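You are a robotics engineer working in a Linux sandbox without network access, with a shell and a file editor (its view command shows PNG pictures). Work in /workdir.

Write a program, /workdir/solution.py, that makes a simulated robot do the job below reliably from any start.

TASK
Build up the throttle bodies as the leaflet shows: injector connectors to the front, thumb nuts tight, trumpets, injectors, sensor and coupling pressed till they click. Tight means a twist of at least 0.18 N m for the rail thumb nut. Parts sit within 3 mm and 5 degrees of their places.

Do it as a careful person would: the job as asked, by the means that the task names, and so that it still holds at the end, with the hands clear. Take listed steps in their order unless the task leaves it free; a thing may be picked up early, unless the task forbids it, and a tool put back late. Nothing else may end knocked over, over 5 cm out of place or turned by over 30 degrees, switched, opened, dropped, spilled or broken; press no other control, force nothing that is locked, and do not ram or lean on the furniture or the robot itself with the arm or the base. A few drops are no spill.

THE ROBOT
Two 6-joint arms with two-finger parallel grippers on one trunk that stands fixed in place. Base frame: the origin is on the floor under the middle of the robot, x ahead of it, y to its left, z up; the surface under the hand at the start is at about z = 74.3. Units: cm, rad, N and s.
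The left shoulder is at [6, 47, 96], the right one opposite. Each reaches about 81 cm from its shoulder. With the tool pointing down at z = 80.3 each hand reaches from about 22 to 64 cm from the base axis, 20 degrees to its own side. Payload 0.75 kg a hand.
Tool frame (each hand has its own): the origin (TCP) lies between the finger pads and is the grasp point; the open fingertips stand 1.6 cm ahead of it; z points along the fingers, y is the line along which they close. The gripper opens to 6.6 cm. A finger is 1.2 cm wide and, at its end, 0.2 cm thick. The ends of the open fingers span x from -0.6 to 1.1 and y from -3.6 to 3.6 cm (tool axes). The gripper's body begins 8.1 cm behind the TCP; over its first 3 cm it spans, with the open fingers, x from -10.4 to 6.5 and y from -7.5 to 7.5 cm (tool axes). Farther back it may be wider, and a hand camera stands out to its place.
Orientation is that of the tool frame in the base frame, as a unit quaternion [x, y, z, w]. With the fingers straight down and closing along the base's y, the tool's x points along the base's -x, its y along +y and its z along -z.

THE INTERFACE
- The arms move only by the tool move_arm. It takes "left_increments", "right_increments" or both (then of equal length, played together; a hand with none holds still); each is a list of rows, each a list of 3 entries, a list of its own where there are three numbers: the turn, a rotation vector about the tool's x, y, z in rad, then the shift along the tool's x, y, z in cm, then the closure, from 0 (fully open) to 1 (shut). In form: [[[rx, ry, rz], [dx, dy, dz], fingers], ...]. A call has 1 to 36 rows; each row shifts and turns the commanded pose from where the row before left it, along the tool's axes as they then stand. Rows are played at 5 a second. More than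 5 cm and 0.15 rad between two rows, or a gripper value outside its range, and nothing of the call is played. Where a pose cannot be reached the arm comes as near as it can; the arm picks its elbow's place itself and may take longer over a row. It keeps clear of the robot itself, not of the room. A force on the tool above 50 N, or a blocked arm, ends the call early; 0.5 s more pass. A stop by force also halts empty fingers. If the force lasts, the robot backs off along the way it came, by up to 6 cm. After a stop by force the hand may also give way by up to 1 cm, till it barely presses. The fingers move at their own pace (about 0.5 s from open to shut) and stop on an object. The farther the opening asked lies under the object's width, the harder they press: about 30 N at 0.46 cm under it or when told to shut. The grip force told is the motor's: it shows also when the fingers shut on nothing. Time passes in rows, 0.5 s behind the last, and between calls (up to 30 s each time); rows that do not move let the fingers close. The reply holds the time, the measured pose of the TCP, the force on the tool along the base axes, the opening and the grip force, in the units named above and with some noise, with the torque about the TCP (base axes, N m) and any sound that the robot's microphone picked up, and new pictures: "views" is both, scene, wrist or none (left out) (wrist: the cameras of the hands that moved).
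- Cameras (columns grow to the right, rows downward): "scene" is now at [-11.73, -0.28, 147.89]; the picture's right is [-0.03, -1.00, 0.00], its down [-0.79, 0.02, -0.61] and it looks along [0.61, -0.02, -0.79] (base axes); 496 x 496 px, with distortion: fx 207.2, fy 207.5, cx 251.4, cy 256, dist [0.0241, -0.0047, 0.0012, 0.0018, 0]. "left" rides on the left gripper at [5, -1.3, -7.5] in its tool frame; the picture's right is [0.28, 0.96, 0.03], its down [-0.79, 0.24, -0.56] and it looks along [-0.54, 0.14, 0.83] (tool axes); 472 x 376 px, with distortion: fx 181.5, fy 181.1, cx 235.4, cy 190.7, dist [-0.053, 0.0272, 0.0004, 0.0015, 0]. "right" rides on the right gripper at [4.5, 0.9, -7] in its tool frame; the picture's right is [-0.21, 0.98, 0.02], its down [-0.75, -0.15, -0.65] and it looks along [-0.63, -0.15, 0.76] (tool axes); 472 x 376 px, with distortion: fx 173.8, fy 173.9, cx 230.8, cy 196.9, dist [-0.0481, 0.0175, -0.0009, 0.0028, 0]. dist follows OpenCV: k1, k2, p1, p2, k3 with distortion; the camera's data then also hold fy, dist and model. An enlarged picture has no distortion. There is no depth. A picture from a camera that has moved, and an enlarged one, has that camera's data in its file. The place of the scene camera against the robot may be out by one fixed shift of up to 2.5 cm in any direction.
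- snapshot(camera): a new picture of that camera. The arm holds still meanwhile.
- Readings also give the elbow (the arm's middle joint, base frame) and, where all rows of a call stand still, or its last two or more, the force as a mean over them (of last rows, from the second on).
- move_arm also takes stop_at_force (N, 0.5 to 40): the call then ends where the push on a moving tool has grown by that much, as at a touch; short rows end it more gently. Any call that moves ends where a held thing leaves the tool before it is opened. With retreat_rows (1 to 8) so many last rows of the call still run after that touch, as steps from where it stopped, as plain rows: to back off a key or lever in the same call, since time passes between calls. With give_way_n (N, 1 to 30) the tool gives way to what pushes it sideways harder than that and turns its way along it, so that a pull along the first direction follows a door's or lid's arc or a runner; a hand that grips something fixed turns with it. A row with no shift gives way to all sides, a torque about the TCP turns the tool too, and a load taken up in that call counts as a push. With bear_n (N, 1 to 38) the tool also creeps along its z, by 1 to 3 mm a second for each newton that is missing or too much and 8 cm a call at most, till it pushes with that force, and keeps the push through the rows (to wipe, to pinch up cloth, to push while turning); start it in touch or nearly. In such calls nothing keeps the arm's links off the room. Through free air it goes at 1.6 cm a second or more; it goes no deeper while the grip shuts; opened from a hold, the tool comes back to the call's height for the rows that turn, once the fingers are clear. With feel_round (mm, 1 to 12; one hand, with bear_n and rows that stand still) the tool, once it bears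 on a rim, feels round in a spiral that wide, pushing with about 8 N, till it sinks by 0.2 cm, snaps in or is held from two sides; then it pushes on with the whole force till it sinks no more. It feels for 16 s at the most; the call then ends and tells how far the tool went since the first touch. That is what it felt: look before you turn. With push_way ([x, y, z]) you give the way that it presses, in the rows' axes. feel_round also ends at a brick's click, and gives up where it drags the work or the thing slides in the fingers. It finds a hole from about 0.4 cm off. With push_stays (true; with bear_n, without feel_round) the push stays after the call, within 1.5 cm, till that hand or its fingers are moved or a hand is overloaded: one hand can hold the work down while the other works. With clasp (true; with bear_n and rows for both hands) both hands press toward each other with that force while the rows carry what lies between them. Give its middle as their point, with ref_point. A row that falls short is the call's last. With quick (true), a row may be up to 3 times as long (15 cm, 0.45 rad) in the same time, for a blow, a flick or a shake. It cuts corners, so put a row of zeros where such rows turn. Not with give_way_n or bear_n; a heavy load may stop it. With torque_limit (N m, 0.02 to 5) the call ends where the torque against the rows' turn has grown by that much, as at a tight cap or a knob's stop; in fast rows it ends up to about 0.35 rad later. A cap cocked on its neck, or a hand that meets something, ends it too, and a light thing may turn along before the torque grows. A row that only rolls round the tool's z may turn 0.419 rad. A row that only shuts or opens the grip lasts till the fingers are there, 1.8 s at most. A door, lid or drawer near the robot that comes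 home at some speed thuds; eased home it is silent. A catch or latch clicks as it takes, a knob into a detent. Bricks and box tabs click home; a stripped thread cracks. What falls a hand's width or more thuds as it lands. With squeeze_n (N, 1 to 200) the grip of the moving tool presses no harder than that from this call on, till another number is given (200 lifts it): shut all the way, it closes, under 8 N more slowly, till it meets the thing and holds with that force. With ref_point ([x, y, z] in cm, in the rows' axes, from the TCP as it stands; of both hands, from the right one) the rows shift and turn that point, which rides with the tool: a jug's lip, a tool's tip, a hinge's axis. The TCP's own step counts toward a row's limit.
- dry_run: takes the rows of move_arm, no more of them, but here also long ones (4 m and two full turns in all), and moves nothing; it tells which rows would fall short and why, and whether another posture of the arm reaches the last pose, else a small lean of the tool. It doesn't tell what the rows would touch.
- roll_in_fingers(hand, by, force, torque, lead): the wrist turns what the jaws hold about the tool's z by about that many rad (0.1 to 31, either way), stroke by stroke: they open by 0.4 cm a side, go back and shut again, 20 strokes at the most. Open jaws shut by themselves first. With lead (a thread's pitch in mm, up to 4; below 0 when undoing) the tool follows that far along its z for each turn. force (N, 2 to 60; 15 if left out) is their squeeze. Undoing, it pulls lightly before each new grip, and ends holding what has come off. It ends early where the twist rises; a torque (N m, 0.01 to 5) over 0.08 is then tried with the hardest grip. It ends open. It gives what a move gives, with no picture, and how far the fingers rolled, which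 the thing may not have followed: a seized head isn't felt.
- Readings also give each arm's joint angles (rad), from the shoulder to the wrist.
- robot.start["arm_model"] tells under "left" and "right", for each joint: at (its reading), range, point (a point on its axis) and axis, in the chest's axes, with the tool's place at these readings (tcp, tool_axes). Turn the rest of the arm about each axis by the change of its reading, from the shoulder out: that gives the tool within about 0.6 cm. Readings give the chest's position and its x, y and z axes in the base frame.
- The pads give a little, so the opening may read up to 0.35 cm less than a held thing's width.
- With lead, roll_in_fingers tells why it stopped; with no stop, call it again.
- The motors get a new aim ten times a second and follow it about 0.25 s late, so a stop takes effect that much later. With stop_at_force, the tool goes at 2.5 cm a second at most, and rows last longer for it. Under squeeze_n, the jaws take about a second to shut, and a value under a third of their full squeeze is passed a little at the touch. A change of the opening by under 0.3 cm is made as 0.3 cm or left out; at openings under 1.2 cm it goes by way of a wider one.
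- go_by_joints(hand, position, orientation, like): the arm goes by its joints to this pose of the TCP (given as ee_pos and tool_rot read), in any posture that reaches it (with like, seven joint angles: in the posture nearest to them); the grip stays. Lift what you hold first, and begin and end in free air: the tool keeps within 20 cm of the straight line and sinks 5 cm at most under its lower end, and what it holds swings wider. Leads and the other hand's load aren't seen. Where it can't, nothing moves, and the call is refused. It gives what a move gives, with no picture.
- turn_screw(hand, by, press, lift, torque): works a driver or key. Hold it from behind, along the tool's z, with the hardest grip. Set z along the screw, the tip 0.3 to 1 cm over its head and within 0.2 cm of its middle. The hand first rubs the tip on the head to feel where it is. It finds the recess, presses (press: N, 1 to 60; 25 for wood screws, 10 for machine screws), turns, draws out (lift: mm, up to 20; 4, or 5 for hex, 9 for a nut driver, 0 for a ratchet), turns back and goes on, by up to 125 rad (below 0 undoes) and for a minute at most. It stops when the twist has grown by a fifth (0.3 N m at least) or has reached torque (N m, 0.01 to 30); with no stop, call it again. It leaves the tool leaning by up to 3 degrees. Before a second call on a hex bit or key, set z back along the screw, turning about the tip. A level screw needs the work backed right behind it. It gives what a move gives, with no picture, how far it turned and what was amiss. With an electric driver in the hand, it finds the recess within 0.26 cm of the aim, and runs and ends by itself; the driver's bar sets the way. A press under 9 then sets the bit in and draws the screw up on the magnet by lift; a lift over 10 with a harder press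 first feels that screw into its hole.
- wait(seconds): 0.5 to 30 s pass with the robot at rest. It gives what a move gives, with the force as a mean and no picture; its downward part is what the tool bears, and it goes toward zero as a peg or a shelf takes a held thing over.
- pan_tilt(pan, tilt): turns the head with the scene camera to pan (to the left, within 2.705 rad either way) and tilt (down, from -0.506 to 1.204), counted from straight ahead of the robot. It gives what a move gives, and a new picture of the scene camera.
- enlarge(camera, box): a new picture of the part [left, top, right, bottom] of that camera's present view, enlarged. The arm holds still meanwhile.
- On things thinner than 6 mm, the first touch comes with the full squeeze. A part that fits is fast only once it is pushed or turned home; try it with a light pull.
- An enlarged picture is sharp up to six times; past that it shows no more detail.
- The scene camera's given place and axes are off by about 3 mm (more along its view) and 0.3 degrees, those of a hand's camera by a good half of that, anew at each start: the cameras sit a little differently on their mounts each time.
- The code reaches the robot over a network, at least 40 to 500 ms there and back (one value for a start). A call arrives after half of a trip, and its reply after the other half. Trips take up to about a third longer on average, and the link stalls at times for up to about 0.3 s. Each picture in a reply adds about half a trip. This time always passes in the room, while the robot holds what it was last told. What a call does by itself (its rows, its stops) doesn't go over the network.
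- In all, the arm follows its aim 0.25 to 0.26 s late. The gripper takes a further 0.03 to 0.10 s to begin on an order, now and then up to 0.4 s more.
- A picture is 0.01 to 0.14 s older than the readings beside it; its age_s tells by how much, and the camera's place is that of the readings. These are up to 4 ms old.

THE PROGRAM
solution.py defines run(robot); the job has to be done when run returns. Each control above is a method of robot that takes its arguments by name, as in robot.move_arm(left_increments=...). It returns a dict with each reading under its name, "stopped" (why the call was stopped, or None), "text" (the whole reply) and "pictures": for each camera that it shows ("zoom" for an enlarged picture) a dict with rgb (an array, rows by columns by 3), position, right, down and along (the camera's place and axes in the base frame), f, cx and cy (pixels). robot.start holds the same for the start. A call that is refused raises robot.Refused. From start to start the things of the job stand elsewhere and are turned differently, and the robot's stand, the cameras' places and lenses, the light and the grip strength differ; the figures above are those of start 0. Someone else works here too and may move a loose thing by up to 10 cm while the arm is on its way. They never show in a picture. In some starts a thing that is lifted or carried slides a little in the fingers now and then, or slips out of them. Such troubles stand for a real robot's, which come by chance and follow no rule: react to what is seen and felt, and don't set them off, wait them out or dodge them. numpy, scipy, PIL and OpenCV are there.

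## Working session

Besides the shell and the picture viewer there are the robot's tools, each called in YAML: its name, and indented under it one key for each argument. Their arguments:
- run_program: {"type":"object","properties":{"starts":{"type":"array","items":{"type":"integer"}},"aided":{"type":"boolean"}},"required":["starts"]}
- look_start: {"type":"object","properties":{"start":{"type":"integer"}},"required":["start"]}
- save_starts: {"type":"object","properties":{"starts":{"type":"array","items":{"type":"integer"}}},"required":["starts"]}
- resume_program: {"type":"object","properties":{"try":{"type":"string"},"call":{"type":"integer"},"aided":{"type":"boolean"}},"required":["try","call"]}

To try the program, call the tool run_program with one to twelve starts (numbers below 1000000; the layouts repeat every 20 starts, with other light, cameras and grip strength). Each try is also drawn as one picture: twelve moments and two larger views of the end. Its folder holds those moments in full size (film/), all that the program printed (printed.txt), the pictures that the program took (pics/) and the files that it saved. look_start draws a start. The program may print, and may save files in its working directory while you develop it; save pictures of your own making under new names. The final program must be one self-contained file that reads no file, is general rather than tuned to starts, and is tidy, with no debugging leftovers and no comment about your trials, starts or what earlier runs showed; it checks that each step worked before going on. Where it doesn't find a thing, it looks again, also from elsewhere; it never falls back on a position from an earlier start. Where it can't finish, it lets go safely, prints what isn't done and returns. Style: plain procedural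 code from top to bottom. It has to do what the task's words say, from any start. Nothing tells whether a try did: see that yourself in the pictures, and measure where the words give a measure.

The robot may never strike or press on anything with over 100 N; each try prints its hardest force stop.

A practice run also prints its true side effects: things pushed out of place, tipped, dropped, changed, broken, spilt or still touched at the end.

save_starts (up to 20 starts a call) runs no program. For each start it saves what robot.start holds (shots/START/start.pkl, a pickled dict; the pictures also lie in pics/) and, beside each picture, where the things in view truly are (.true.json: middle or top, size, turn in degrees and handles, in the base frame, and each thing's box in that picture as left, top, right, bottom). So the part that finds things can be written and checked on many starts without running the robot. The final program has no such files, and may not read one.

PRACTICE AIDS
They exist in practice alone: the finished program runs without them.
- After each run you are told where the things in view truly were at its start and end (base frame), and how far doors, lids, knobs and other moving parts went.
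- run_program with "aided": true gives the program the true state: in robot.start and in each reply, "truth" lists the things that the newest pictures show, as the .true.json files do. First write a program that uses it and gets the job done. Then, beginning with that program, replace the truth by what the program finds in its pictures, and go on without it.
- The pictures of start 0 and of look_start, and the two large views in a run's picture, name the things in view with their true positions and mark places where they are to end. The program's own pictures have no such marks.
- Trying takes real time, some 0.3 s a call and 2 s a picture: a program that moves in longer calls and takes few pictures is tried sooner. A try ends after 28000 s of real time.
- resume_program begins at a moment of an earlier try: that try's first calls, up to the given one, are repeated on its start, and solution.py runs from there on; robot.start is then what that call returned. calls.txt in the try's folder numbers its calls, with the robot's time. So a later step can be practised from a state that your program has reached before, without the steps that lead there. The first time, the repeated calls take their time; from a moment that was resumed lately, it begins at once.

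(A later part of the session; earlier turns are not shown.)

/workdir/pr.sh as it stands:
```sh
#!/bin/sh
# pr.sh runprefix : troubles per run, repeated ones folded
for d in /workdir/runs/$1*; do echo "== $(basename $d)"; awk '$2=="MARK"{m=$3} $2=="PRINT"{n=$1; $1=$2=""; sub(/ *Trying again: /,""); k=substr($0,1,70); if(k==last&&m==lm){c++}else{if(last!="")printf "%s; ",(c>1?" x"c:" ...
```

run_program:
  starts: [243,245,248,249,250,254,258,259,246,251,253,241]

```text
start 243: the program ran to its end; ended at 1933 s after 942 calls; force stops 0; side effects: none; picture: runs/048_start243/film.png
truly, at the start (base frame, cm): trumpet seal ring middle [31.4, 5.0, 73.8]; trumpet seal ring middle [29.3, -7.5, 73.8]; trumpet seal ring middle [66.0, -35.2, 73.8]; fuel rail middle [54.7, 35.8, 75.0], turned -111.0 degrees; short intake trumpet middle [52.4, -21.5, 75.4], turned -158.0 degrees; green injector middle [61.6, 36.0, 76.6], turned -96.0 degrees; long intake trumpet middle [48.9, -46.3, 76.4], turned 171.0 degrees; green injector middle [61.1, 31.4, 76.6], turned -96.0 degrees; short intake trumpet middle [49.9, -29.5, 75.4], turned 118.0 degrees; green injector middle [60.6, 26.9, 76.6], turned -96.0 degrees; air pressure sensor middle [62.7, 40.5, 76.0], turned -96.0 degrees; fuel coupling middle [31.2, 19.0, 75.1], turned 30.0 degrees; rail thumb nut middle [45.0, 31.5, 74.2], turned 94.0 degrees; rail thumb nut middle [38.5, 34.0, 74.2], turned 69.0 degrees; throttle body bank middle [50.8, 3.6, 78.4], turned -85.0 degrees
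truly, at the end (base frame, cm): trumpet seal ring middle [33.3, -5.3, 79.7]; trumpet seal ring middle [33.4, 2.2, 79.7]; trumpet seal ring middle [33.3, -12.4, 79.7]; fuel rail middle [27.8, -5.2, 81.5], turned 89.0 degrees; short intake trumpet middle [33.3, 2.1, 82.1], turned -129.0 degrees; green injector middle [27.5, 2.2, 78.3], turned -90.0 degrees; long intake trumpet middle [33.2, -5.2, 83.1], turned -130.0 degrees; green injector middle [27.4, -5.1, 78.3], turned -92.0 degrees; short intake trumpet middle [33.1, -12.4, 82.1], turned 178.0 degrees; green injector middle [27.2, -12.3, 78.3], turned -90.0 degrees; air pressure sensor middle [34.2, 7.4, 77.8], turned -126.0 degrees; fuel coupling middle [27.8, -5.2, 83.5], turned -7.0 degrees; rail thumb nut middle [28.0, 6.0, 82.6], turned -77.0 degrees; rail thumb nut middle [27.7, -16.2, 82.6], turned -140.0 degrees
done 942 real 3128 cpu 77

start 245: the program ran to its end; ended at 1993 s after 835 calls; force stops 0; side effects: none; picture: runs/048_start245/film.png
truly, at the start (base frame, cm): trumpet seal ring middle [61.6, -19.0, 75.1]; trumpet seal ring middle [64.2, -34.8, 75.1]; trumpet seal ring middle [26.7, -36.1, 75.1]; fuel rail middle [29.6, 32.7, 76.3], turned -99.0 degrees; short intake trumpet middle [51.2, -48.5, 76.6], turned 68.0 degrees; green injector middle [56.0, 28.0, 77.9], turned -90.0 degrees; long intake trumpet middle [53.7, -29.4, 77.7], turned 101.0 degrees; green injector middle [56.0, 23.5, 77.9], turned -90.0 degrees; short intake trumpet middle [56.7, -38.5, 76.6], turned 77.0 degrees; green injector middle [56.0, 18.9, 77.9], turned -90.0 degrees; air pressure sensor middle [56.5, 32.6, 77.3], turned -90.0 degrees; fuel coupling middle [34.1, 12.2,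 76.4], turned 98.0 degrees; rail thumb nut middle [48.7, 27.9, 75.4], turned 77.0 degrees; rail thumb nut middle [38.3, 24.8, 75.4], turned 91.0 degrees; throttle body bank middle [48.7, -5.1, 79.7], turned -126.0 degrees
truly, at the end (base frame, cm): trumpet seal ring middle [61.6, -19.0, 75.1]; trumpet seal ring middle [64.2, -34.8, 75.1]; trumpet seal ring middle [26.7, -36.1, 75.1]; fuel rail middle [29.6, 32.7, 76.3], turned -99.0 degrees; short intake trumpet middle [51.2, -48.5, 76.6], turned 68.0 degrees; green injector middle [27.0, -4.7, 79.6], turned -92.0 degrees; long intake trumpet middle [53.7, -29.4, 77.7], turned 101.0 degrees; green injector middle [26.9, -12.0, 79.6], turned -90.0 degrees; short intake trumpet middle [56.7, -38.5, 76.6], turned 77.0 degrees; green injector middle [17.8, -3.8, 75.4], turned 36.0 degrees; air pressure sensor middle [33.8, 7.8, 79.0], turned 120.0 degrees; fuel coupling middle [48.0, 21.6, 76.4], turned 129.0 degrees; rail thumb nut middle [48.7, 27.9, 75.4], turned 77.0 degrees; rail thumb nut middle [38.3, 24.8, 75.4], turned 91.0 degrees
FAILED 3 injector
done 835 real 2402 cpu 142

start 248: the program ran to its end; ended at 1800 s after 875 calls; force stops 0; side effects: none; picture: runs/048_start248/film.png
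truly, at the start (base frame, cm): trumpet seal ring middle [38.9, -9.5, 74.8]; trumpet seal ring middle [33.7, -30.6, 74.8]; trumpet seal ring middle [61.7, -29.8, 74.8]; fuel rail middle [40.9, 38.7, 75.9], turned -22.0 degrees; short intake trumpet middle [50.1, -29.8, 76.3], turned -89.0 degrees; green injector middle [57.4, 26.9, 77.5], turned -89.0 degrees; long intake trumpet middle [41.1, -55.7, 77.3], turned 96.0 degrees; green injector middle [57.4, 22.4, 77.5], turned -89.0 degrees; short intake trumpet middle [50.8, -38.3, 76.3], turned -79.0 degrees; green injector middle [57.5, 17.9, 77.5], turned -89.0 degrees; air pressure sensor middle [57.8, 31.4, 76.9], turned -89.0 degrees; fuel coupling middle [44.0, 12.9, 76.0], turned 108.0 degrees; rail thumb nut middle [31.0, 11.4, 75.1], turned -174.0 degrees; rail thumb nut middle [42.3, 22.1, 75.1], turned 135.0 degrees; throttle body bank middle [50.8, -6.2, 79.3], turned -93.0 degrees
truly, at the end (base frame, cm): trumpet seal ring middle [33.6, 2.3, 80.5]; trumpet seal ring middle [33.6, -4.8, 80.5]; trumpet seal ring middle [33.3, -12.0, 80.5]; fuel rail middle [28.5, -4.7, 82.3], turned -91.0 degrees; short intake trumpet middle [33.8, 2.3, 82.8], turned -57.0 degrees; green injector middle [28.0, 2.4, 79.2], turned -91.0 degrees; long intake trumpet middle [33.6, -4.8, 83.9], turned 154.0 degrees; green injector middle [27.9, -4.7, 79.2], turned -90.0 degrees; short intake trumpet middle [33.4, -11.9, 82.8], turned -19.0 degrees; green injector middle [27.7, -11.8, 79.2], turned -90.0 degrees; air pressure sensor middle [34.7, 7.5, 78.6], turned 120.0 degrees; fuel coupling middle [28.4, -4.7, 84.2], turned 17.0 degrees; rail thumb nut middle [28.1, -15.5, 83.3], turned 98.0 degrees; rail thumb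 nut middle [28.7, 6.1, 83.3], turned 13.0 degrees
done 875 real 2808 cpu 68

start 249: the program ran to its end; ended at 1249 s after 676 calls; force stops 0; side effects: none; picture: runs/048_start249/film.png
truly, at the start (base frame, cm): trumpet seal ring middle [34.9, -39.7, 74.8]; trumpet seal ring middle [71.0, -38.0, 74.8]; trumpet seal ring middle [44.9, -17.4, 74.8]; fuel rail middle [54.2, 25.3, 75.9], turned -93.0 degrees; short intake trumpet middle [58.0, -52.8, 76.3], turned 37.0 degrees; green injector middle [66.3, 25.3, 77.5], turned -94.0 degrees; long intake trumpet middle [62.3, -27.2, 77.3], turned 105.0 degrees; green injector middle [65.9, 20.9, 77.5], turned -94.0 degrees; short intake trumpet middle [58.8, -36.4, 76.3], turned 71.0 degrees; green injector middle [65.6, 16.4, 77.5], turned -94.0 degrees; air pressure sensor middle [67.1, 29.8, 77.0], turned -94.0 degrees; fuel coupling middle [39.5, 9.6, 76.0], turned 82.0 degrees; rail thumb nut middle [43.1, 24.6, 75.2], turned 135.0 degrees; rail thumb nut middle [49.3, 15.8, 75.2], turned -11.0 degrees; throttle body bank middle [57.1, -6.3, 79.3], turned -46.0 degrees
truly, at the end (base frame, cm): trumpet seal ring middle [34.9, -39.7, 74.8]; trumpet seal ring middle [71.0, -38.0, 74.8]; trumpet seal ring middle [45.0, -34.9, 74.8]; fuel rail middle [54.2, 25.3, 75.9], turned -93.0 degrees; short intake trumpet middle [58.0, -52.8, 76.3], turned 37.0 degrees; green injector middle [27.6, -11.3, 79.2], turned -91.0 degrees; long intake trumpet middle [62.3, -27.2, 77.3], turned 105.0 degrees; green injector middle [27.6, -4.2, 79.2], turned -94.0 degrees; short intake trumpet middle [58.8, -36.4, 76.3], turned 71.0 degrees; green injector middle [51.5, 37.0, 75.1], turned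 32.0 degrees; air pressure sensor middle [34.0, 8.2, 78.7], turned 177.0 degrees; fuel coupling middle [40.6, 17.2, 76.0], turned 82.0 degrees; rail thumb nut middle [44.7, 25.1, 75.2], turned 136.0 degrees; rail thumb nut middle [49.3, 15.8, 75.2], turned -11.0 degrees
FAILED 3 injector
done 676 real 1760 cpu 101

start 250: the program ran to its end; ended at 1930 s after 1039 calls; force stops 1, the hardest at 50 N; side effects: none; picture: runs/048_start250/film.png
truly, at the start (base frame, cm): trumpet seal ring middle [37.3, -5.9, 74.3]; trumpet seal ring middle [32.3, -37.3, 74.3]; trumpet seal ring middle [66.9, -13.6, 74.3]; fuel rail middle [54.2, 27.6, 75.5], turned -113.0 degrees; short intake trumpet middle [49.1, -44.4, 75.9], turned -97.0 degrees; green injector middle [60.0, 28.8, 77.1], turned -95.0 degrees; long intake trumpet middle [61.5, -36.6, 76.9], turned 85.0 degrees; green injector middle [59.6, 24.3, 77.1], turned -95.0 degrees; short intake trumpet middle [49.9, -28.2, 75.9], turned 40.0 degrees; green injector middle [59.2, 19.7, 77.1], turned -95.0 degrees; air pressure sensor middle [60.9, 33.3, 76.6], turned -95.0 degrees; fuel coupling middle [36.7, 14.5, 75.6], turned 47.0 degrees; rail thumb nut middle [46.8, 25.3, 74.7], turned 107.0 degrees; rail thumb nut middle [46.7, 35.9, 74.7], turned 106.0 degrees; throttle body bank middle [52.1, -2.5, 78.9], turned -82.0 degrees
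truly, at the end (base frame, cm): trumpet seal ring middle [33.1, 2.8, 80.2]; trumpet seal ring middle [33.0, -4.6, 80.2]; trumpet seal ring middle [33.1, -11.6, 80.2]; fuel rail middle [27.5, -4.6, 82.0], turned 90.0 degrees; short intake trumpet middle [32.9, 2.8, 82.6], turned -45.0 degrees; green injector middle [27.1, -4.5, 78.9], turned -91.0 degrees; long intake trumpet middle [32.9, -4.5, 83.6], turned 138.0 degrees; green injector middle [27.1, 2.8, 78.9], turned -91.0 degrees; short intake trumpet middle [33.0, -11.7, 82.6], turned 104.0 degrees; green injector middle [27.1, -11.7, 78.9], turned -90.0 degrees; air pressure sensor middle [33.7, 8.1, 78.3], turned -157.0 degrees; fuel coupling middle [27.5, -4.6, 84.0], turned -13.0 degrees; rail thumb nut middle [27.6, 6.6, 83.1], turned 34.0 degrees; rail thumb nut middle [27.6, -15.5, 83.1], turned 10.0 degrees
done 1039 real 3134 cpu 77

start 254: the program ran to its end; ended at 2164 s after 1134 calls; force stops 0; side effects: none; picture: runs/048_start254/film.png
truly, at the start (base frame, cm): trumpet seal ring middle [34.1, -19.8, 74.0]; trumpet seal ring middle [62.3, -51.9, 74.0]; trumpet seal ring middle [73.7, -43.1, 74.0]; fuel rail middle [54.3, 26.8, 75.2], turned -90.0 degrees; short intake trumpet middle [52.5, -53.2, 75.6], turned 90.0 degrees; long intake trumpet middle [62.2, -43.7, 76.7], turned -17.0 degrees; short intake trumpet middle [56.3, -34.0, 75.6], turned 106.0 degrees; air pressure sensor middle [63.4, 27.6, 76.3], turned -89.0 degrees; fuel coupling middle [42.0, 4.2, 75.3], turned 91.0 degrees; rail thumb nut middle [38.0, 15.9, 74.3], turned 53.0 degrees; rail thumb nut middle [38.5, 22.7, 74.3], turned 81.0 degrees; throttle body bank middle [57.3, -10.5,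 78.7], turned -100.0 degrees
truly, at the end (base frame, cm): trumpet seal ring middle [33.5, -12.1, 80.0]; fuel rail middle [28.1, -4.7, 81.8], turned -91.0 degrees; short intake trumpet middle [33.7, 2.8, 82.5], turned 149.0 degrees; long intake trumpet middle [33.6, -4.7, 83.5], turned 11.0 degrees; short intake trumpet middle [56.3, -34.0, 75.6], turned 106.0 degrees; air pressure sensor middle [34.6, 8.2, 78.0], turned 149.0 degrees; fuel coupling middle [28.0, -4.7, 84.0], turned 124.0 degrees; rail thumb nut middle [27.9, -16.0, 83.0], turned -161.0 degrees; rail thumb nut middle [28.3, 6.8, 83.0], turned 166.0 degrees
FAILED 13 short trumpet
done 1134 real 3442 cpu 339

start 258: the program ran to its end; ended at 2007 s after 1072 calls; force stops 0; side effects: none; picture: runs/048_start258/film.png
truly, at the start (base frame, cm): trumpet seal ring middle [36.2, -4.8, 73.6]; trumpet seal ring middle [31.4, -38.0, 73.6]; trumpet seal ring middle [68.7, -22.9, 73.6]; fuel rail middle [32.9, 37.2, 74.8], turned -180.0 degrees; short intake trumpet middle [59.7, -36.3, 75.2], turned 104.0 degrees; green injector middle [54.9, 27.4, 76.5], turned -84.0 degrees; long intake trumpet middle [56.3, -51.1, 76.3], turned 95.0 degrees; green injector middle [55.4, 22.6, 76.5], turned -84.0 degrees; short intake trumpet middle [54.6, -28.5, 75.2], turned -63.0 degrees; green injector middle [55.9, 17.8, 76.5], turned -84.0 degrees; air pressure sensor middle [55.0, 32.2, 75.9], turned -84.0 degrees; fuel coupling middle [40.7, 29.9, 74.1], turned 44.0 degrees; rail thumb nut middle [34.6, 15.2, 74.0], turned 48.0 degrees; rail thumb nut middle [44.6, 13.6, 74.0], turned 116.0 degrees; throttle body bank middle [52.6, -5.7, 78.4], turned -61.0 degrees
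truly, at the end (base frame, cm): trumpet seal ring middle [33.7, 4.0, 79.8]; trumpet seal ring middle [33.7, -3.6, 79.8]; trumpet seal ring middle [33.4, -11.2, 79.8]; fuel rail middle [27.9, -3.8, 81.6], turned 90.0 degrees; short intake trumpet middle [33.5, 3.9, 82.2], turned 163.0 degrees; green injector middle [27.4, 3.9, 78.3], turned -90.0 degrees; long intake trumpet middle [33.5, -3.7, 83.3], turned 155.0 degrees; green injector middle [27.4, -3.7, 78.3], turned -91.0 degrees; short intake trumpet middle [54.6, -28.5, 75.2], turned -63.0 degrees; green injector middle [27.4, -11.3, 78.3], turned -89.0 degrees; air pressure sensor middle [34.3, 9.5, 77.7], turned 125.0 degrees; fuel coupling middle [27.9, -3.8, 83.7], turned 61.0 degrees; rail thumb nut middle [27.9, 7.9, 82.7], turned -104.0 degrees; rail thumb nut middle [28.0, -15.3, 82.7], turned 26.0 degrees
FAILED 13 short trumpet
done 1072 real 3348 cpu 327

start 259: the program ran to its end; ended at 1446 s after 777 calls; force stops 0; side effects: none; picture: runs/048_start259/film.png
truly, at the start (base frame, cm): trumpet seal ring middle [38.2, 3.2, 74.2]; trumpet seal ring middle [25.1, -23.7, 74.2]; trumpet seal ring middle [52.4, -43.6, 74.2]; fuel rail middle [44.5, 45.9, 75.4], turned 8.0 degrees; short intake trumpet middle [62.1, -50.0, 75.8], turned -93.0 degrees; green injector middle [55.6, 31.0, 77.1], turned -88.0 degrees; long intake trumpet middle [52.2, -26.9, 76.9], turned 14.0 degrees; green injector middle [55.7, 26.3, 77.1], turned -88.0 degrees; short intake trumpet middle [49.9, -36.3, 75.8], turned 93.0 degrees; green injector middle [55.9, 21.5, 77.1], turned -88.0 degrees; air pressure sensor middle [55.9, 35.8, 76.5], turned -88.0 degrees; fuel coupling middle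 [35.9, 19.2, 74.7], turned 78.0 degrees; rail thumb nut middle [42.7, 22.7, 74.6], turned 105.0 degrees; rail thumb nut middle [49.7, 23.7, 74.6], turned 136.0 degrees; throttle body bank middle [48.8, -1.2, 79.0], turned -107.0 degrees
truly, at the end (base frame, cm): trumpet seal ring middle [45.7, 29.9, 74.2]; trumpet seal ring middle [37.5, -30.3, 74.2]; trumpet seal ring middle [52.4, -43.6, 74.2]; fuel rail middle [50.4, 57.6, 75.4], turned 29.0 degrees; short intake trumpet middle [62.1, -50.0, 75.8], turned -93.0 degrees; green injector middle [42.8, -1.1, 78.9], turned -150.0 degrees; long intake trumpet middle [52.2, -26.9, 76.9], turned 14.0 degrees; green injector middle [36.2, -4.8, 78.9], turned -150.0 degrees; short intake trumpet middle [49.9, -36.3, 75.8], turned 93.0 degrees; green injector middle [29.6, -8.5, 78.9], turned -150.0 degrees; air pressure sensor middle [51.0, -4.4, 78.3], turned -117.0 degrees; fuel coupling middle [35.9, 19.2, 74.7], turned 78.0 degrees; rail thumb nut middle [42.7, 22.7, 74.6], turned 105.0 degrees; rail thumb nut middle [49.7, 23.7, 74.6], turned 136.0 degrees
FAILED 4 rail
done 777 real 2131 cpu 103

start 246: the program ran to its end; ended at 2153 s after 1223 calls; force stops 0; side effects: none; picture: runs/048_start246/film.png
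truly, at the start (base frame, cm): trumpet seal ring middle [31.0, -11.4, 75.3]; trumpet seal ring middle [54.8, -44.9, 75.3]; trumpet seal ring middle [57.2, -34.7, 75.3]; fuel rail middle [52.5, 9.9, 76.5], turned -83.0 degrees; short intake trumpet middle [52.7, -65.7, 76.8], turned 135.0 degrees; green injector middle [58.9, 10.6, 78.0], turned -96.0 degrees; long intake trumpet middle [45.2, -44.8, 77.8], turned 78.0 degrees; green injector middle [58.4, 6.2, 78.0], turned -96.0 degrees; short intake trumpet middle [52.7, -56.3, 76.8], turned 89.0 degrees; green injector middle [57.9, 1.8, 78.0], turned -96.0 degrees; air pressure sensor middle [59.9, 14.9, 77.5], turned -96.0 degrees; fuel coupling middle [32.2, -4.7, 75.8], turned -91.0 degrees; rail thumb nut middle [47.1, 9.4, 75.7], turned 78.0 degrees; rail thumb nut middle [43.7, 18.8, 75.7], turned 79.0 degrees; throttle body bank middle [48.2, -20.5, 79.8], turned -96.0 degrees
truly, at the end (base frame, cm): trumpet seal ring middle [33.2, 3.5, 81.0]; trumpet seal ring middle [32.1, -10.3, 81.0]; trumpet seal ring middle [32.8, -3.2, 81.0]; fuel rail middle [27.4, -2.8, 82.7], turned -95.0 degrees; short intake trumpet middle [33.2, 3.7, 83.3], turned -145.0 degrees; green injector middle [26.4, -9.9, 79.7], turned -93.0 degrees; long intake trumpet middle [32.6, -3.3, 84.3], turned 132.0 degrees; green injector middle [27.0, -2.9, 79.7], turned -95.0 degrees; short intake trumpet middle [52.7, -56.3, 76.8], turned 89.0 degrees; green injector middle [27.6, 4.1, 79.7], turned -93.0 degrees; air pressure sensor middle [34.4, 8.8, 79.2], turned -135.0 degrees; fuel coupling middle [27.4, -2.9, 84.8], turned 177.0 degrees; rail thumb nut middle [26.6, -13.6, 83.8], turned 52.0 degrees; rail thumb nut middle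 [28.4, 7.8, 83.8], turned 13.0 degrees
FAILED 13 short trumpet
done 1223 real 3592 cpu 349

start 251: the program ran to its end; ended at 1498 s after 739 calls; force stops 0; side effects: none; picture: runs/048_start251/film.png
truly, at the start (base frame, cm): trumpet seal ring middle [40.4, -21.1, 73.6]; trumpet seal ring middle [64.4, -48.4, 73.6]; trumpet seal ring middle [70.4, -25.7, 73.6]; fuel rail middle [38.5, 16.6, 74.8], turned -73.0 degrees; short intake trumpet middle [45.1, -54.7, 75.2], turned 51.0 degrees; green injector middle [58.9, 26.0, 76.4], turned -90.0 degrees; long intake trumpet middle [61.1, -29.0, 76.2], turned -48.0 degrees; green injector middle [58.8, 21.6, 76.4], turned -90.0 degrees; short intake trumpet middle [54.8, -43.0, 75.2], turned 100.0 degrees; green injector middle [58.8, 17.2, 76.4], turned -90.0 degrees; air pressure sensor middle [59.4, 30.5, 75.8], turned -90.0 degrees; fuel coupling middle [44.2, 15.3, 74.9], turned 95.0 degrees; rail thumb nut middle [53.9, 23.4, 74.0], turned 108.0 degrees; rail thumb nut middle [50.5, 29.2, 74.0], turned 52.0 degrees; throttle body bank middle [52.1, -6.3, 78.1], turned -91.0 degrees
truly, at the end (base frame, cm): trumpet seal ring middle [42.3, -30.7, 73.6]; trumpet seal ring middle [64.4, -48.4, 73.6]; trumpet seal ring middle [70.4, -25.7, 73.6]; fuel rail middle [40.4, 23.9, 74.8], turned -26.0 degrees; short intake trumpet middle [45.1, -54.7, 75.2], turned 51.0 degrees; green injector middle [27.1, -4.4, 78.0], turned -88.0 degrees; long intake trumpet middle [61.1, -29.0, 76.2], turned -48.0 degrees; green injector middle [27.1, -11.4, 78.0], turned -88.0 degrees; short intake trumpet middle [54.8, -43.0, 75.2], turned 100.0 degrees; green injector middle [27.0,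 2.6, 78.0], turned -89.0 degrees; air pressure sensor middle [33.4, 7.8, 77.5], turned -117.0 degrees; fuel coupling middle [44.2, 15.3, 74.9], turned 95.0 degrees; rail thumb nut middle [53.9, 23.4, 74.0], turned 108.0 degrees; rail thumb nut middle [50.5, 29.2, 74.0], turned 52.0 degrees
FAILED 4 rail
done 739 real 2009 cpu 91

start 253: the program ran to its end; ended at 1880 s after 1020 calls; force stops 0; side effects: none; picture: runs/048_start253/film.png
truly, at the start (base frame, cm): trumpet seal ring middle [28.7, -21.1, 73.8]; trumpet seal ring middle [34.3, -13.5, 73.8]; trumpet seal ring middle [40.2, -62.4, 73.8]; fuel rail middle [65.2, -9.4, 74.9], turned 45.0 degrees; short intake trumpet middle [61.0, -55.6, 75.3], turned 97.0 degrees; green injector middle [59.1, 17.8, 76.5], turned -97.0 degrees; long intake trumpet middle [53.9, -38.8, 76.3], turned 78.0 degrees; green injector middle [58.5, 13.4, 76.5], turned -97.0 degrees; short intake trumpet middle [55.2, -50.0, 75.3], turned 87.0 degrees; green injector middle [58.0, 9.0, 76.5], turned -97.0 degrees; air pressure sensor middle [60.1, 22.1, 76.0], turned -97.0 degrees; fuel coupling middle [32.5, 1.2, 75.0], turned 72.0 degrees; rail thumb nut middle [41.7, 14.3, 74.2], turned 160.0 degrees; rail thumb nut middle [50.8, 26.4, 74.2], turned 88.0 degrees; throttle body bank middle [48.8, -12.4, 78.3], turned -100.0 degrees
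truly, at the end (base frame, cm): trumpet seal ring middle [33.3, 2.4, 79.5]; trumpet seal ring middle [32.9, -4.8, 79.5]; trumpet seal ring middle [32.7, -11.9, 79.5]; fuel rail middle [27.8, -4.6, 81.2], turned 88.0 degrees; short intake trumpet middle [32.8, -11.8, 81.8], turned -177.0 degrees; green injector middle [27.1, -11.6, 78.2], turned -91.0 degrees; long intake trumpet middle [33.0, -4.8, 82.8], turned 136.0 degrees; green injector middle [27.4, -4.6, 78.2], turned -93.0 degrees; short intake trumpet middle [33.3, 2.3, 81.8], turned 132.0 degrees; green injector middle [27.6, 2.5, 78.2], turned -92.0 degrees; air pressure sensor middle [34.2, 7.4, 77.6], turned -128.0 degrees; fuel coupling middle [27.8, -4.6, 83.2], turned -78.0 degrees; rail thumb nut middle [28.2, 6.1, 82.3], turned -68.0 degrees; rail thumb nut middle [27.5, -15.3, 82.3], turned -107.0 degrees
done 1020 real 3033 cpu 77

start 241: the program ran to its end; ended at 2670 s after 1299 calls; force stops 0; side effects: none; picture: runs/048_start241/film.png
truly, at the start (base frame, cm): trumpet seal ring middle [72.9, -27.1, 73.7]; trumpet seal ring middle [30.0, 1.5, 73.7]; trumpet seal ring middle [37.7, -31.8, 73.7]; fuel rail middle [56.4, 37.5, 74.9], turned -105.0 degrees; short intake trumpet middle [54.0, -12.8, 75.3], turned 34.0 degrees; green injector middle [63.8, 38.9, 76.5], turned -95.0 degrees; long intake trumpet middle [51.2, -42.9, 76.3], turned 177.0 degrees; green injector middle [63.3, 34.3, 76.5], turned -95.0 degrees; short intake trumpet middle [54.4, -24.6, 75.3], turned 98.0 degrees; green injector middle [62.9, 29.7, 76.5], turned -95.0 degrees; air pressure sensor middle [64.7, 43.5, 75.9], turned -95.0 degrees; fuel coupling middle [40.5, 19.6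, 75.0], turned 81.0 degrees; rail thumb nut middle [46.9, 26.4, 74.1], turned 93.0 degrees; rail thumb nut middle [49.1, 39.8, 74.1], turned 84.0 degrees; throttle body bank middle [54.5, 8.1, 78.3], turned -90.0 degrees
truly, at the end (base frame, cm): trumpet seal ring middle [32.7, -12.3, 79.6]; trumpet seal ring middle [32.7, -5.1, 79.6]; trumpet seal ring middle [32.4, 2.2, 79.6]; fuel rail middle [27.3, -5.1, 81.4], turned 90.0 degrees; short intake trumpet middle [32.6, 2.2, 82.0], turned 62.0 degrees; green injector middle [26.7, -5.2, 78.3], turned -90.0 degrees; long intake trumpet middle [44.1, -16.7, 76.3], turned 88.0 degrees; green injector middle [26.8, -12.5, 78.3], turned -88.0 degrees; short intake trumpet middle [54.4, -24.6, 75.3], turned 98.0 degrees; green injector middle [26.6, 2.2, 78.3], turned -90.0 degrees; air pressure sensor middle [33.3, 7.6, 77.7], turned -153.0 degrees; fuel coupling middle [27.3, -5.1, 83.5], turned 52.0 degrees; rail thumb nut middle [27.1, 6.0, 82.5], turned -31.0 degrees; rail thumb nut middle [27.3, -16.3, 82.5], turned -95.0 degrees
FAILED 12 long trumpet
done 1299 real 3889 cpu 109
```

```bash
cd /workdir && ./pr.sh 048 | cut -c1-220 | head -120
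```

```text
== 048_start241
[-2]119 the coupling is not where it was; [11]948 the long trumpet is not in the fingers as it should be x2; [11]1001 the long trumpet is not where it was; [11]1026 the long trumpet is not in the fingers as it should be 
== 048_start243
== 048_start245
[0]284 the injector is not on its seat; [2]424 the injector is not where it was x14
== 048_start246
[2]402 the injector has swung in the fingers; [4]606 the nut is not in the fingers as it should be x2; [12]1065 the bank is not to be seen x14
== 048_start248
[-2]89 the nut is not where it was
== 048_start249
== 048_start250
[5]549 the nut is not where it was; [11]963 a move was stopped: stopped in row 3 (right hand): the force on the to
== 048_start251
[3]436 the rail lies on another face x2
== 048_start253
[3]474 the rail is not in the fingers as it should be; [6]703 the coupling is not where it was
== 048_start254
[-2]92 the coupling is not where it was; [12]976 the bank is not to be seen x14
== 048_start258
[12]927 the bank is not to be seen x14
== 048_start259
[3]471 the bank is not where it was
```

```bash
cd /workdir && cat src/g_plan.py
```

```text
# ---------------------------------------------------------------- planning

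# Per part: the height at which it is gripped; how far the fingertips reach past that; its width there; the opening
# that clears it; how far above its seat it first meets the bank; and below what height it has entered.
PARTS = {
    'sensor': Record(grip=2.4, bite=0.7, width=2.2, opening=3.4, entry=1.2, entered=0.8),
    'injector': Record(grip=4.9, bite=0.5, width=1.25, opening=2.4, entry=1.2, entered=0.8),
    'rail': Record(grip=1.4, bite=0.8, width=2.0, opening=3.2, entry=3.6, entered=0.6),
    'nut': Record(grip=1.0, bite=0.55, width=2.55, opening=3.8, entry=1.6, entered=1.25),
    'coupling': Record(grip=1.5, bite=0.7, width=1.8, opening=3.0, entry=1.2, entered=1.0),
    'ring': Record(grip=0.4, bite=0.25, width=4.6, opening=0.9, entry=0, entered=0),
    'short trumpet': Record(grip=3.85, bite=1.0, width=5.5, opening=6.6, entry=1.0, entered=0.7),
    'long trumpet': Record(grip=6.05, bite=1.0, width=5.5, opening=6.6, entry=1.0, entered=0.7),
}
NIPPLE = Record(grip=2.7, bite=0.4, width=0.8, opening=2.4, entry=0)
NECK = 1.7


def hand_shape(gap):
    """The hand behind its fingers' ends, roughly."""
    key = 'hand', round(gap, 1)
    if key not in job.shapes:
        blocks = [box((-2.6, 2.8), (side * (gap / 2 + 0.3), side * (gap / 2 + 2.3)), (-8, -3), 'k') for side in (1, -1)]
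        blocks += [box((-3, 3), (-7.5, 7.5), (-10, -8.1), 'k'), box((-10.4, -3), (-2.6, 2.6), (-12, -8.1), 'k'),
                   box((3.3, 7), (-3, 3), (-10, -6.8), 'k'), box((-3, 3), (-3, 3), (-23, -10), 'k')]
        job.shapes[key] = make_shape([], blocks, mesh=2.0)
    return job.shapes[key]


def surroundings(*left_out):
    """A search tree of the skins of all things but these."""
    return cKDTree(np.vstack([apply(thing.pose, shape_of(thing.kind).cloud) for thing in job.things
                              if not any(thing is other for other in left_out)]))


def distance(tree, points, limit=2.5):
    return min(limit, tree.query(points, distance_upper_bound=limit)[0].min())


def deck_room(hand, points):
    """How far points keep from the robot's deck."""
    x, _, z = (points - shoulder(hand)).T
    return np.maximum(x - 13.5, z + 12).min()


def clearance(hand, pose, gap, tree, load=None):
    """How much room the hand has to spare: to the things, the table and the robot's deck."""
    fingers, body = apply(pose, finger_shape(round(gap, 1)).cloud[::5]), apply(pose, hand_shape(gap).cloud)
    if load is not None:
        fingers = np.vstack([fingers, apply(pose, load)])
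    return min(distance(tree, fingers), distance(tree, body, 3.3) - 0.8, body[:, 2].min() - job.table - 0.6,
               deck_room(hand, np.vstack([fingers, body])) - 0.8)


def raised(hand, pose, height):
    """The pose so much higher, and drawn in if the arm would not reach that."""
    wrist = apply(pose, (0, 0, -HAND_LENGTH)) + height * UP - shoulder(hand)
    excess = norm(wrist[:2]) - np.sqrt(max((STRETCH + 0.4) ** 2 - wrist[2] ** 2, 0))
    return shift(*-max(excess, 0) * unit(wrist[:2]), height) @ pose


def travel(hand, pose):
    """Takes the hand and its load to a pose: up, over whatever lies between, and down."""
    arm, start = job.arms[hand], tool_pose(hand)
    tree, gap = surroundings(arm.load), max(finger_gap(hand), OPEN * (1 - arm.closure))
    load = apply(inverse(arm.grasp), shape_of(arm.load.kind).cloud[::8]) if arm.load else None
    for top in pose[2, 3] + np.arange(2, 24, 2):
        rise, fall = ([joints_for(hand, raised(hand, end, height))
                       for height in np.linspace(0, max(top - end[2, 3], 0), int(max(top - end[2, 3], 0) / 2.5 + 1.9))]
                      for end in (start, pose))
        across = np.linspace(rise[-1], fall[-1], int(max(abs(fall[-1] - rise[-1]) * (24, 24, 16, 10, 10, 9))) + 2)
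        if all(clearance(hand, true_pose(hand, joints, job.errors[hand]), gap, tree, load) > 2.3 for joints in across):
            break
    follow(hand, np.clip(rise[1:] + list(across) + fall[::-1], LOWEST - 0.1, HIGHEST + 0.02), pace=4.5)
    if arm.load:
        arm.load.pose = held_pose(hand)


def park(hand):
    if norm(step_of(inverse(rest_pose(hand)) @ tool_pose(hand))[:3]) > 4:
        travel(hand, rest_pose(hand))


def grasps(part, data, most_lean):
    """Ways to hold a part, as tool poses in its frame."""
    up = part.pose[2, :3]
    if data is PARTS['rail']:
        turns = [shift(x=aside * job.scale) @ turn(x=-np.arctan2(up[1], up[2])) @ turn(z=way)
                 for aside, way in product((-2.2, 2.2), (0, np.pi))]
    elif abs(up[2]) < 0.7:
        turns = [turn(z=bearing(up)) @ turn(y=np.pi / 2) @ turn(z=way) for way in (0, np.pi)]
    else:
        turns = [turn(x=np.pi * (up[2] < 0)) @ turn(z=way * DEG) for way in range(0, 360, 15)]
    foot = apply(part.pose, shape_of(part.kind).cloud)[:, 2].min()
    tips = FINGERTIP + np.array(list(product((-0.5, 0.5), (-data.opening / 2, data.opening / 2), [0])))
    for axes, lean in product(turns, range(-16, most_lean + 1, 8)):
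        grasp = shift(z=data.grip * job.scale) @ axes @ pointing(0, lean * DEG) @ shift(*(data.bite * UP - FINGERTIP))
        yield shift(*up * max(0, foot + 0.15 - apply(part.pose @ grasp, tips)[:, 2].min())) @ grasp


def posture_cost(hand, pose, gap, tree, known):
    """How awkward a tool pose is; infinite where the arm cannot take it."""
    key = hand, gap, (pose.round(2) + 0.0).tobytes()
    if key not in known:
        known[key] = np.inf
        if pose[2, 2] < -0.45 and reachable(hand, pose) and reachable(hand, shift(z=3) @ pose):
            room = clearance(hand, pose, gap, tree)
            if room > 0.25:
                span = norm(apply(pose, (0, 0, -HAND_LENGTH)) - shoulder(hand))
                known[key] = (0.6 / min(room, 1.5) ** 2 + max(0, span - 55.5) ** 2 / 5 + 5.5 * (1 + pose[2, 2])
                              + (joints_for(hand, pose)[5] / 5) ** 2 + 0.15 * (pose[2, 0] > 0.05) + 8 * abs(pose[2, 1]))
    return known[key]


def plan(part, goals, hands=HANDS, far=False):
    """The cheapest hand and grasp that take a part to one of these (pose, cost) goals; the cost may be infinite.

    To be fetched from afar, the rail may be taken by its nipple and a ring with leaning fingers.
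    """
    data = NIPPLE if part.kind == 'rail' and far else PARTS[part.kind]
    tree, known, opening = surroundings(part), {}, max(data.opening, data.width)
    best = Record(cost=np.inf)
    options = [(posture_cost(hand, part.pose @ grasp, opening, tree, known), hand, grasp)
               for hand, grasp in product(hands, grasps(part, data, 16 if part.kind == 'ring' and not far else 56))]
    for (cost, hand, grasp), (goal, extra) in product(sorted(options, key=lambda option: option[0]), goals):
        if cost + extra + 0.3 < best.cost:
            total = cost + extra + posture_cost(hand, goal @ grasp, opening - 0.4, tree, known)
            if total < best.cost:
                best = Record(part=part, data=data, hand=hand, grasp=grasp, goal=goal, cost=total)
    return best


def best_goal(hand, goals):
    """The goal that a hand's load is most easily taken to, or None."""
    arm, tree = job.arms[hand], surroundings(job.arms[hand].load)
    costs = [extra + posture_cost(hand, shift(z=0.3) @ goal @ arm.grasp, finger_gap(hand), tree, {})
             for goal, extra in goals]
    return goals[np.argmin(costs)][0] if min(costs, default=np.inf) < np.inf else None


def seat_goals(kind, seat):
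    """The poses in which a part may be set on its seat. An injector that faces wrongly has to be set again."""
    spins = {'rail': (0, 180)}.get(kind, range(0, 360, 30))
    return [(job.bank.pose @ seat @ turn(z=spin * DEG), 6 * (kind == 'injector' and spin != 0)) for spin in spins]


def free_goals(part, shunned=(), hands=HANDS):
    """Free places on the table near a part and some hands: upright if that can be, else lying ready to be righted."""
    rests = [pose for pose in resting_poses(part.kind, job.table) if pose[2, 2] < 0.9 or part.kind not in PEGS]
    rests = [max(rests, key=lambda pose: pose[2, 2]), min(rests, key=lambda pose: abs(pose[2, 2]))]
    tree, data, place, goals = surroundings(part), PARTS[part.kind], centre_of(part)[:2], []
    ground, lane = cKDTree(tree.data[::3, :2]), cKDTree(np.vstack([swept_by([job.bank.pose]), *shunned]))
    for rest in rests[:1 if part.pose[2, 2] > 0.7 else 2]:
        lying, some = rest[2, 2] < 0.9, []
        if lying and abs(part.pose[2, 2]) < 0.7:
            rest = rest @ turn(z=bearing(rest[2]) - bearing(part.pose[2]))
        for x, y, spin in product(range(27, 60, 4), range(-58, 59, 4), range(0, 360, 30)):
            pose, hand = shift(x, y) @ turn(z=spin * DEG) @ rest, nearest_hand((x, y), hands)
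            outline, span = apply(pose, shape_of(part.kind).cloud[::60])[:, :2], norm(shoulder(hand)[:2] - (x, y))
            if 28 < span < 63 and distance(ground, outline, 4) > 3.5 and distance(lane, outline, 6) > 5:
                cost = norm(place - (x, y)) / 30 + ((span - 43) / 20) ** 2
                cost += max(56, span, norm(shoulder(nearest_hand(place))[:2] - (x, y))) - 56
                if lying:
                    tips = shift(*apply(pose, data.grip * UP)) @ pointing(bearing(-pose[:, 2]), 48 * DEG)
                    cost += 8 + min(20, posture_cost(hand, tips @ shift(z=-1), data.opening, tree, {}))
                some.append((pose, cost))
        goals += sorted(some, key=lambda goal: goal[1])[:72]
    return goals


def tow_goals(part):
    """The places a hand's breadth nearer to a shoulder to which a part has a free way over the table."""
    tree, cloud, goals = surroundings(part), apply(part.pose, shape_of(part.kind).cloud[::20]), []
    line = (shoulder(nearest_hand(centre_of(part))) - centre_of(part))[:2]
    for way, length in product(circle(12, 3), (7, 12)):
        step = np.r_[length * way, 0]
        gain = norm(line) - norm(line - step[:2])
        if gain > 3 and all(distance(tree, cloud + k / 5 * step) > 0.4 * k for k in range(1, 6)):
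            goals.append((shift(*step) @ part.pose, 3 - gain / 4))
    return goals
```

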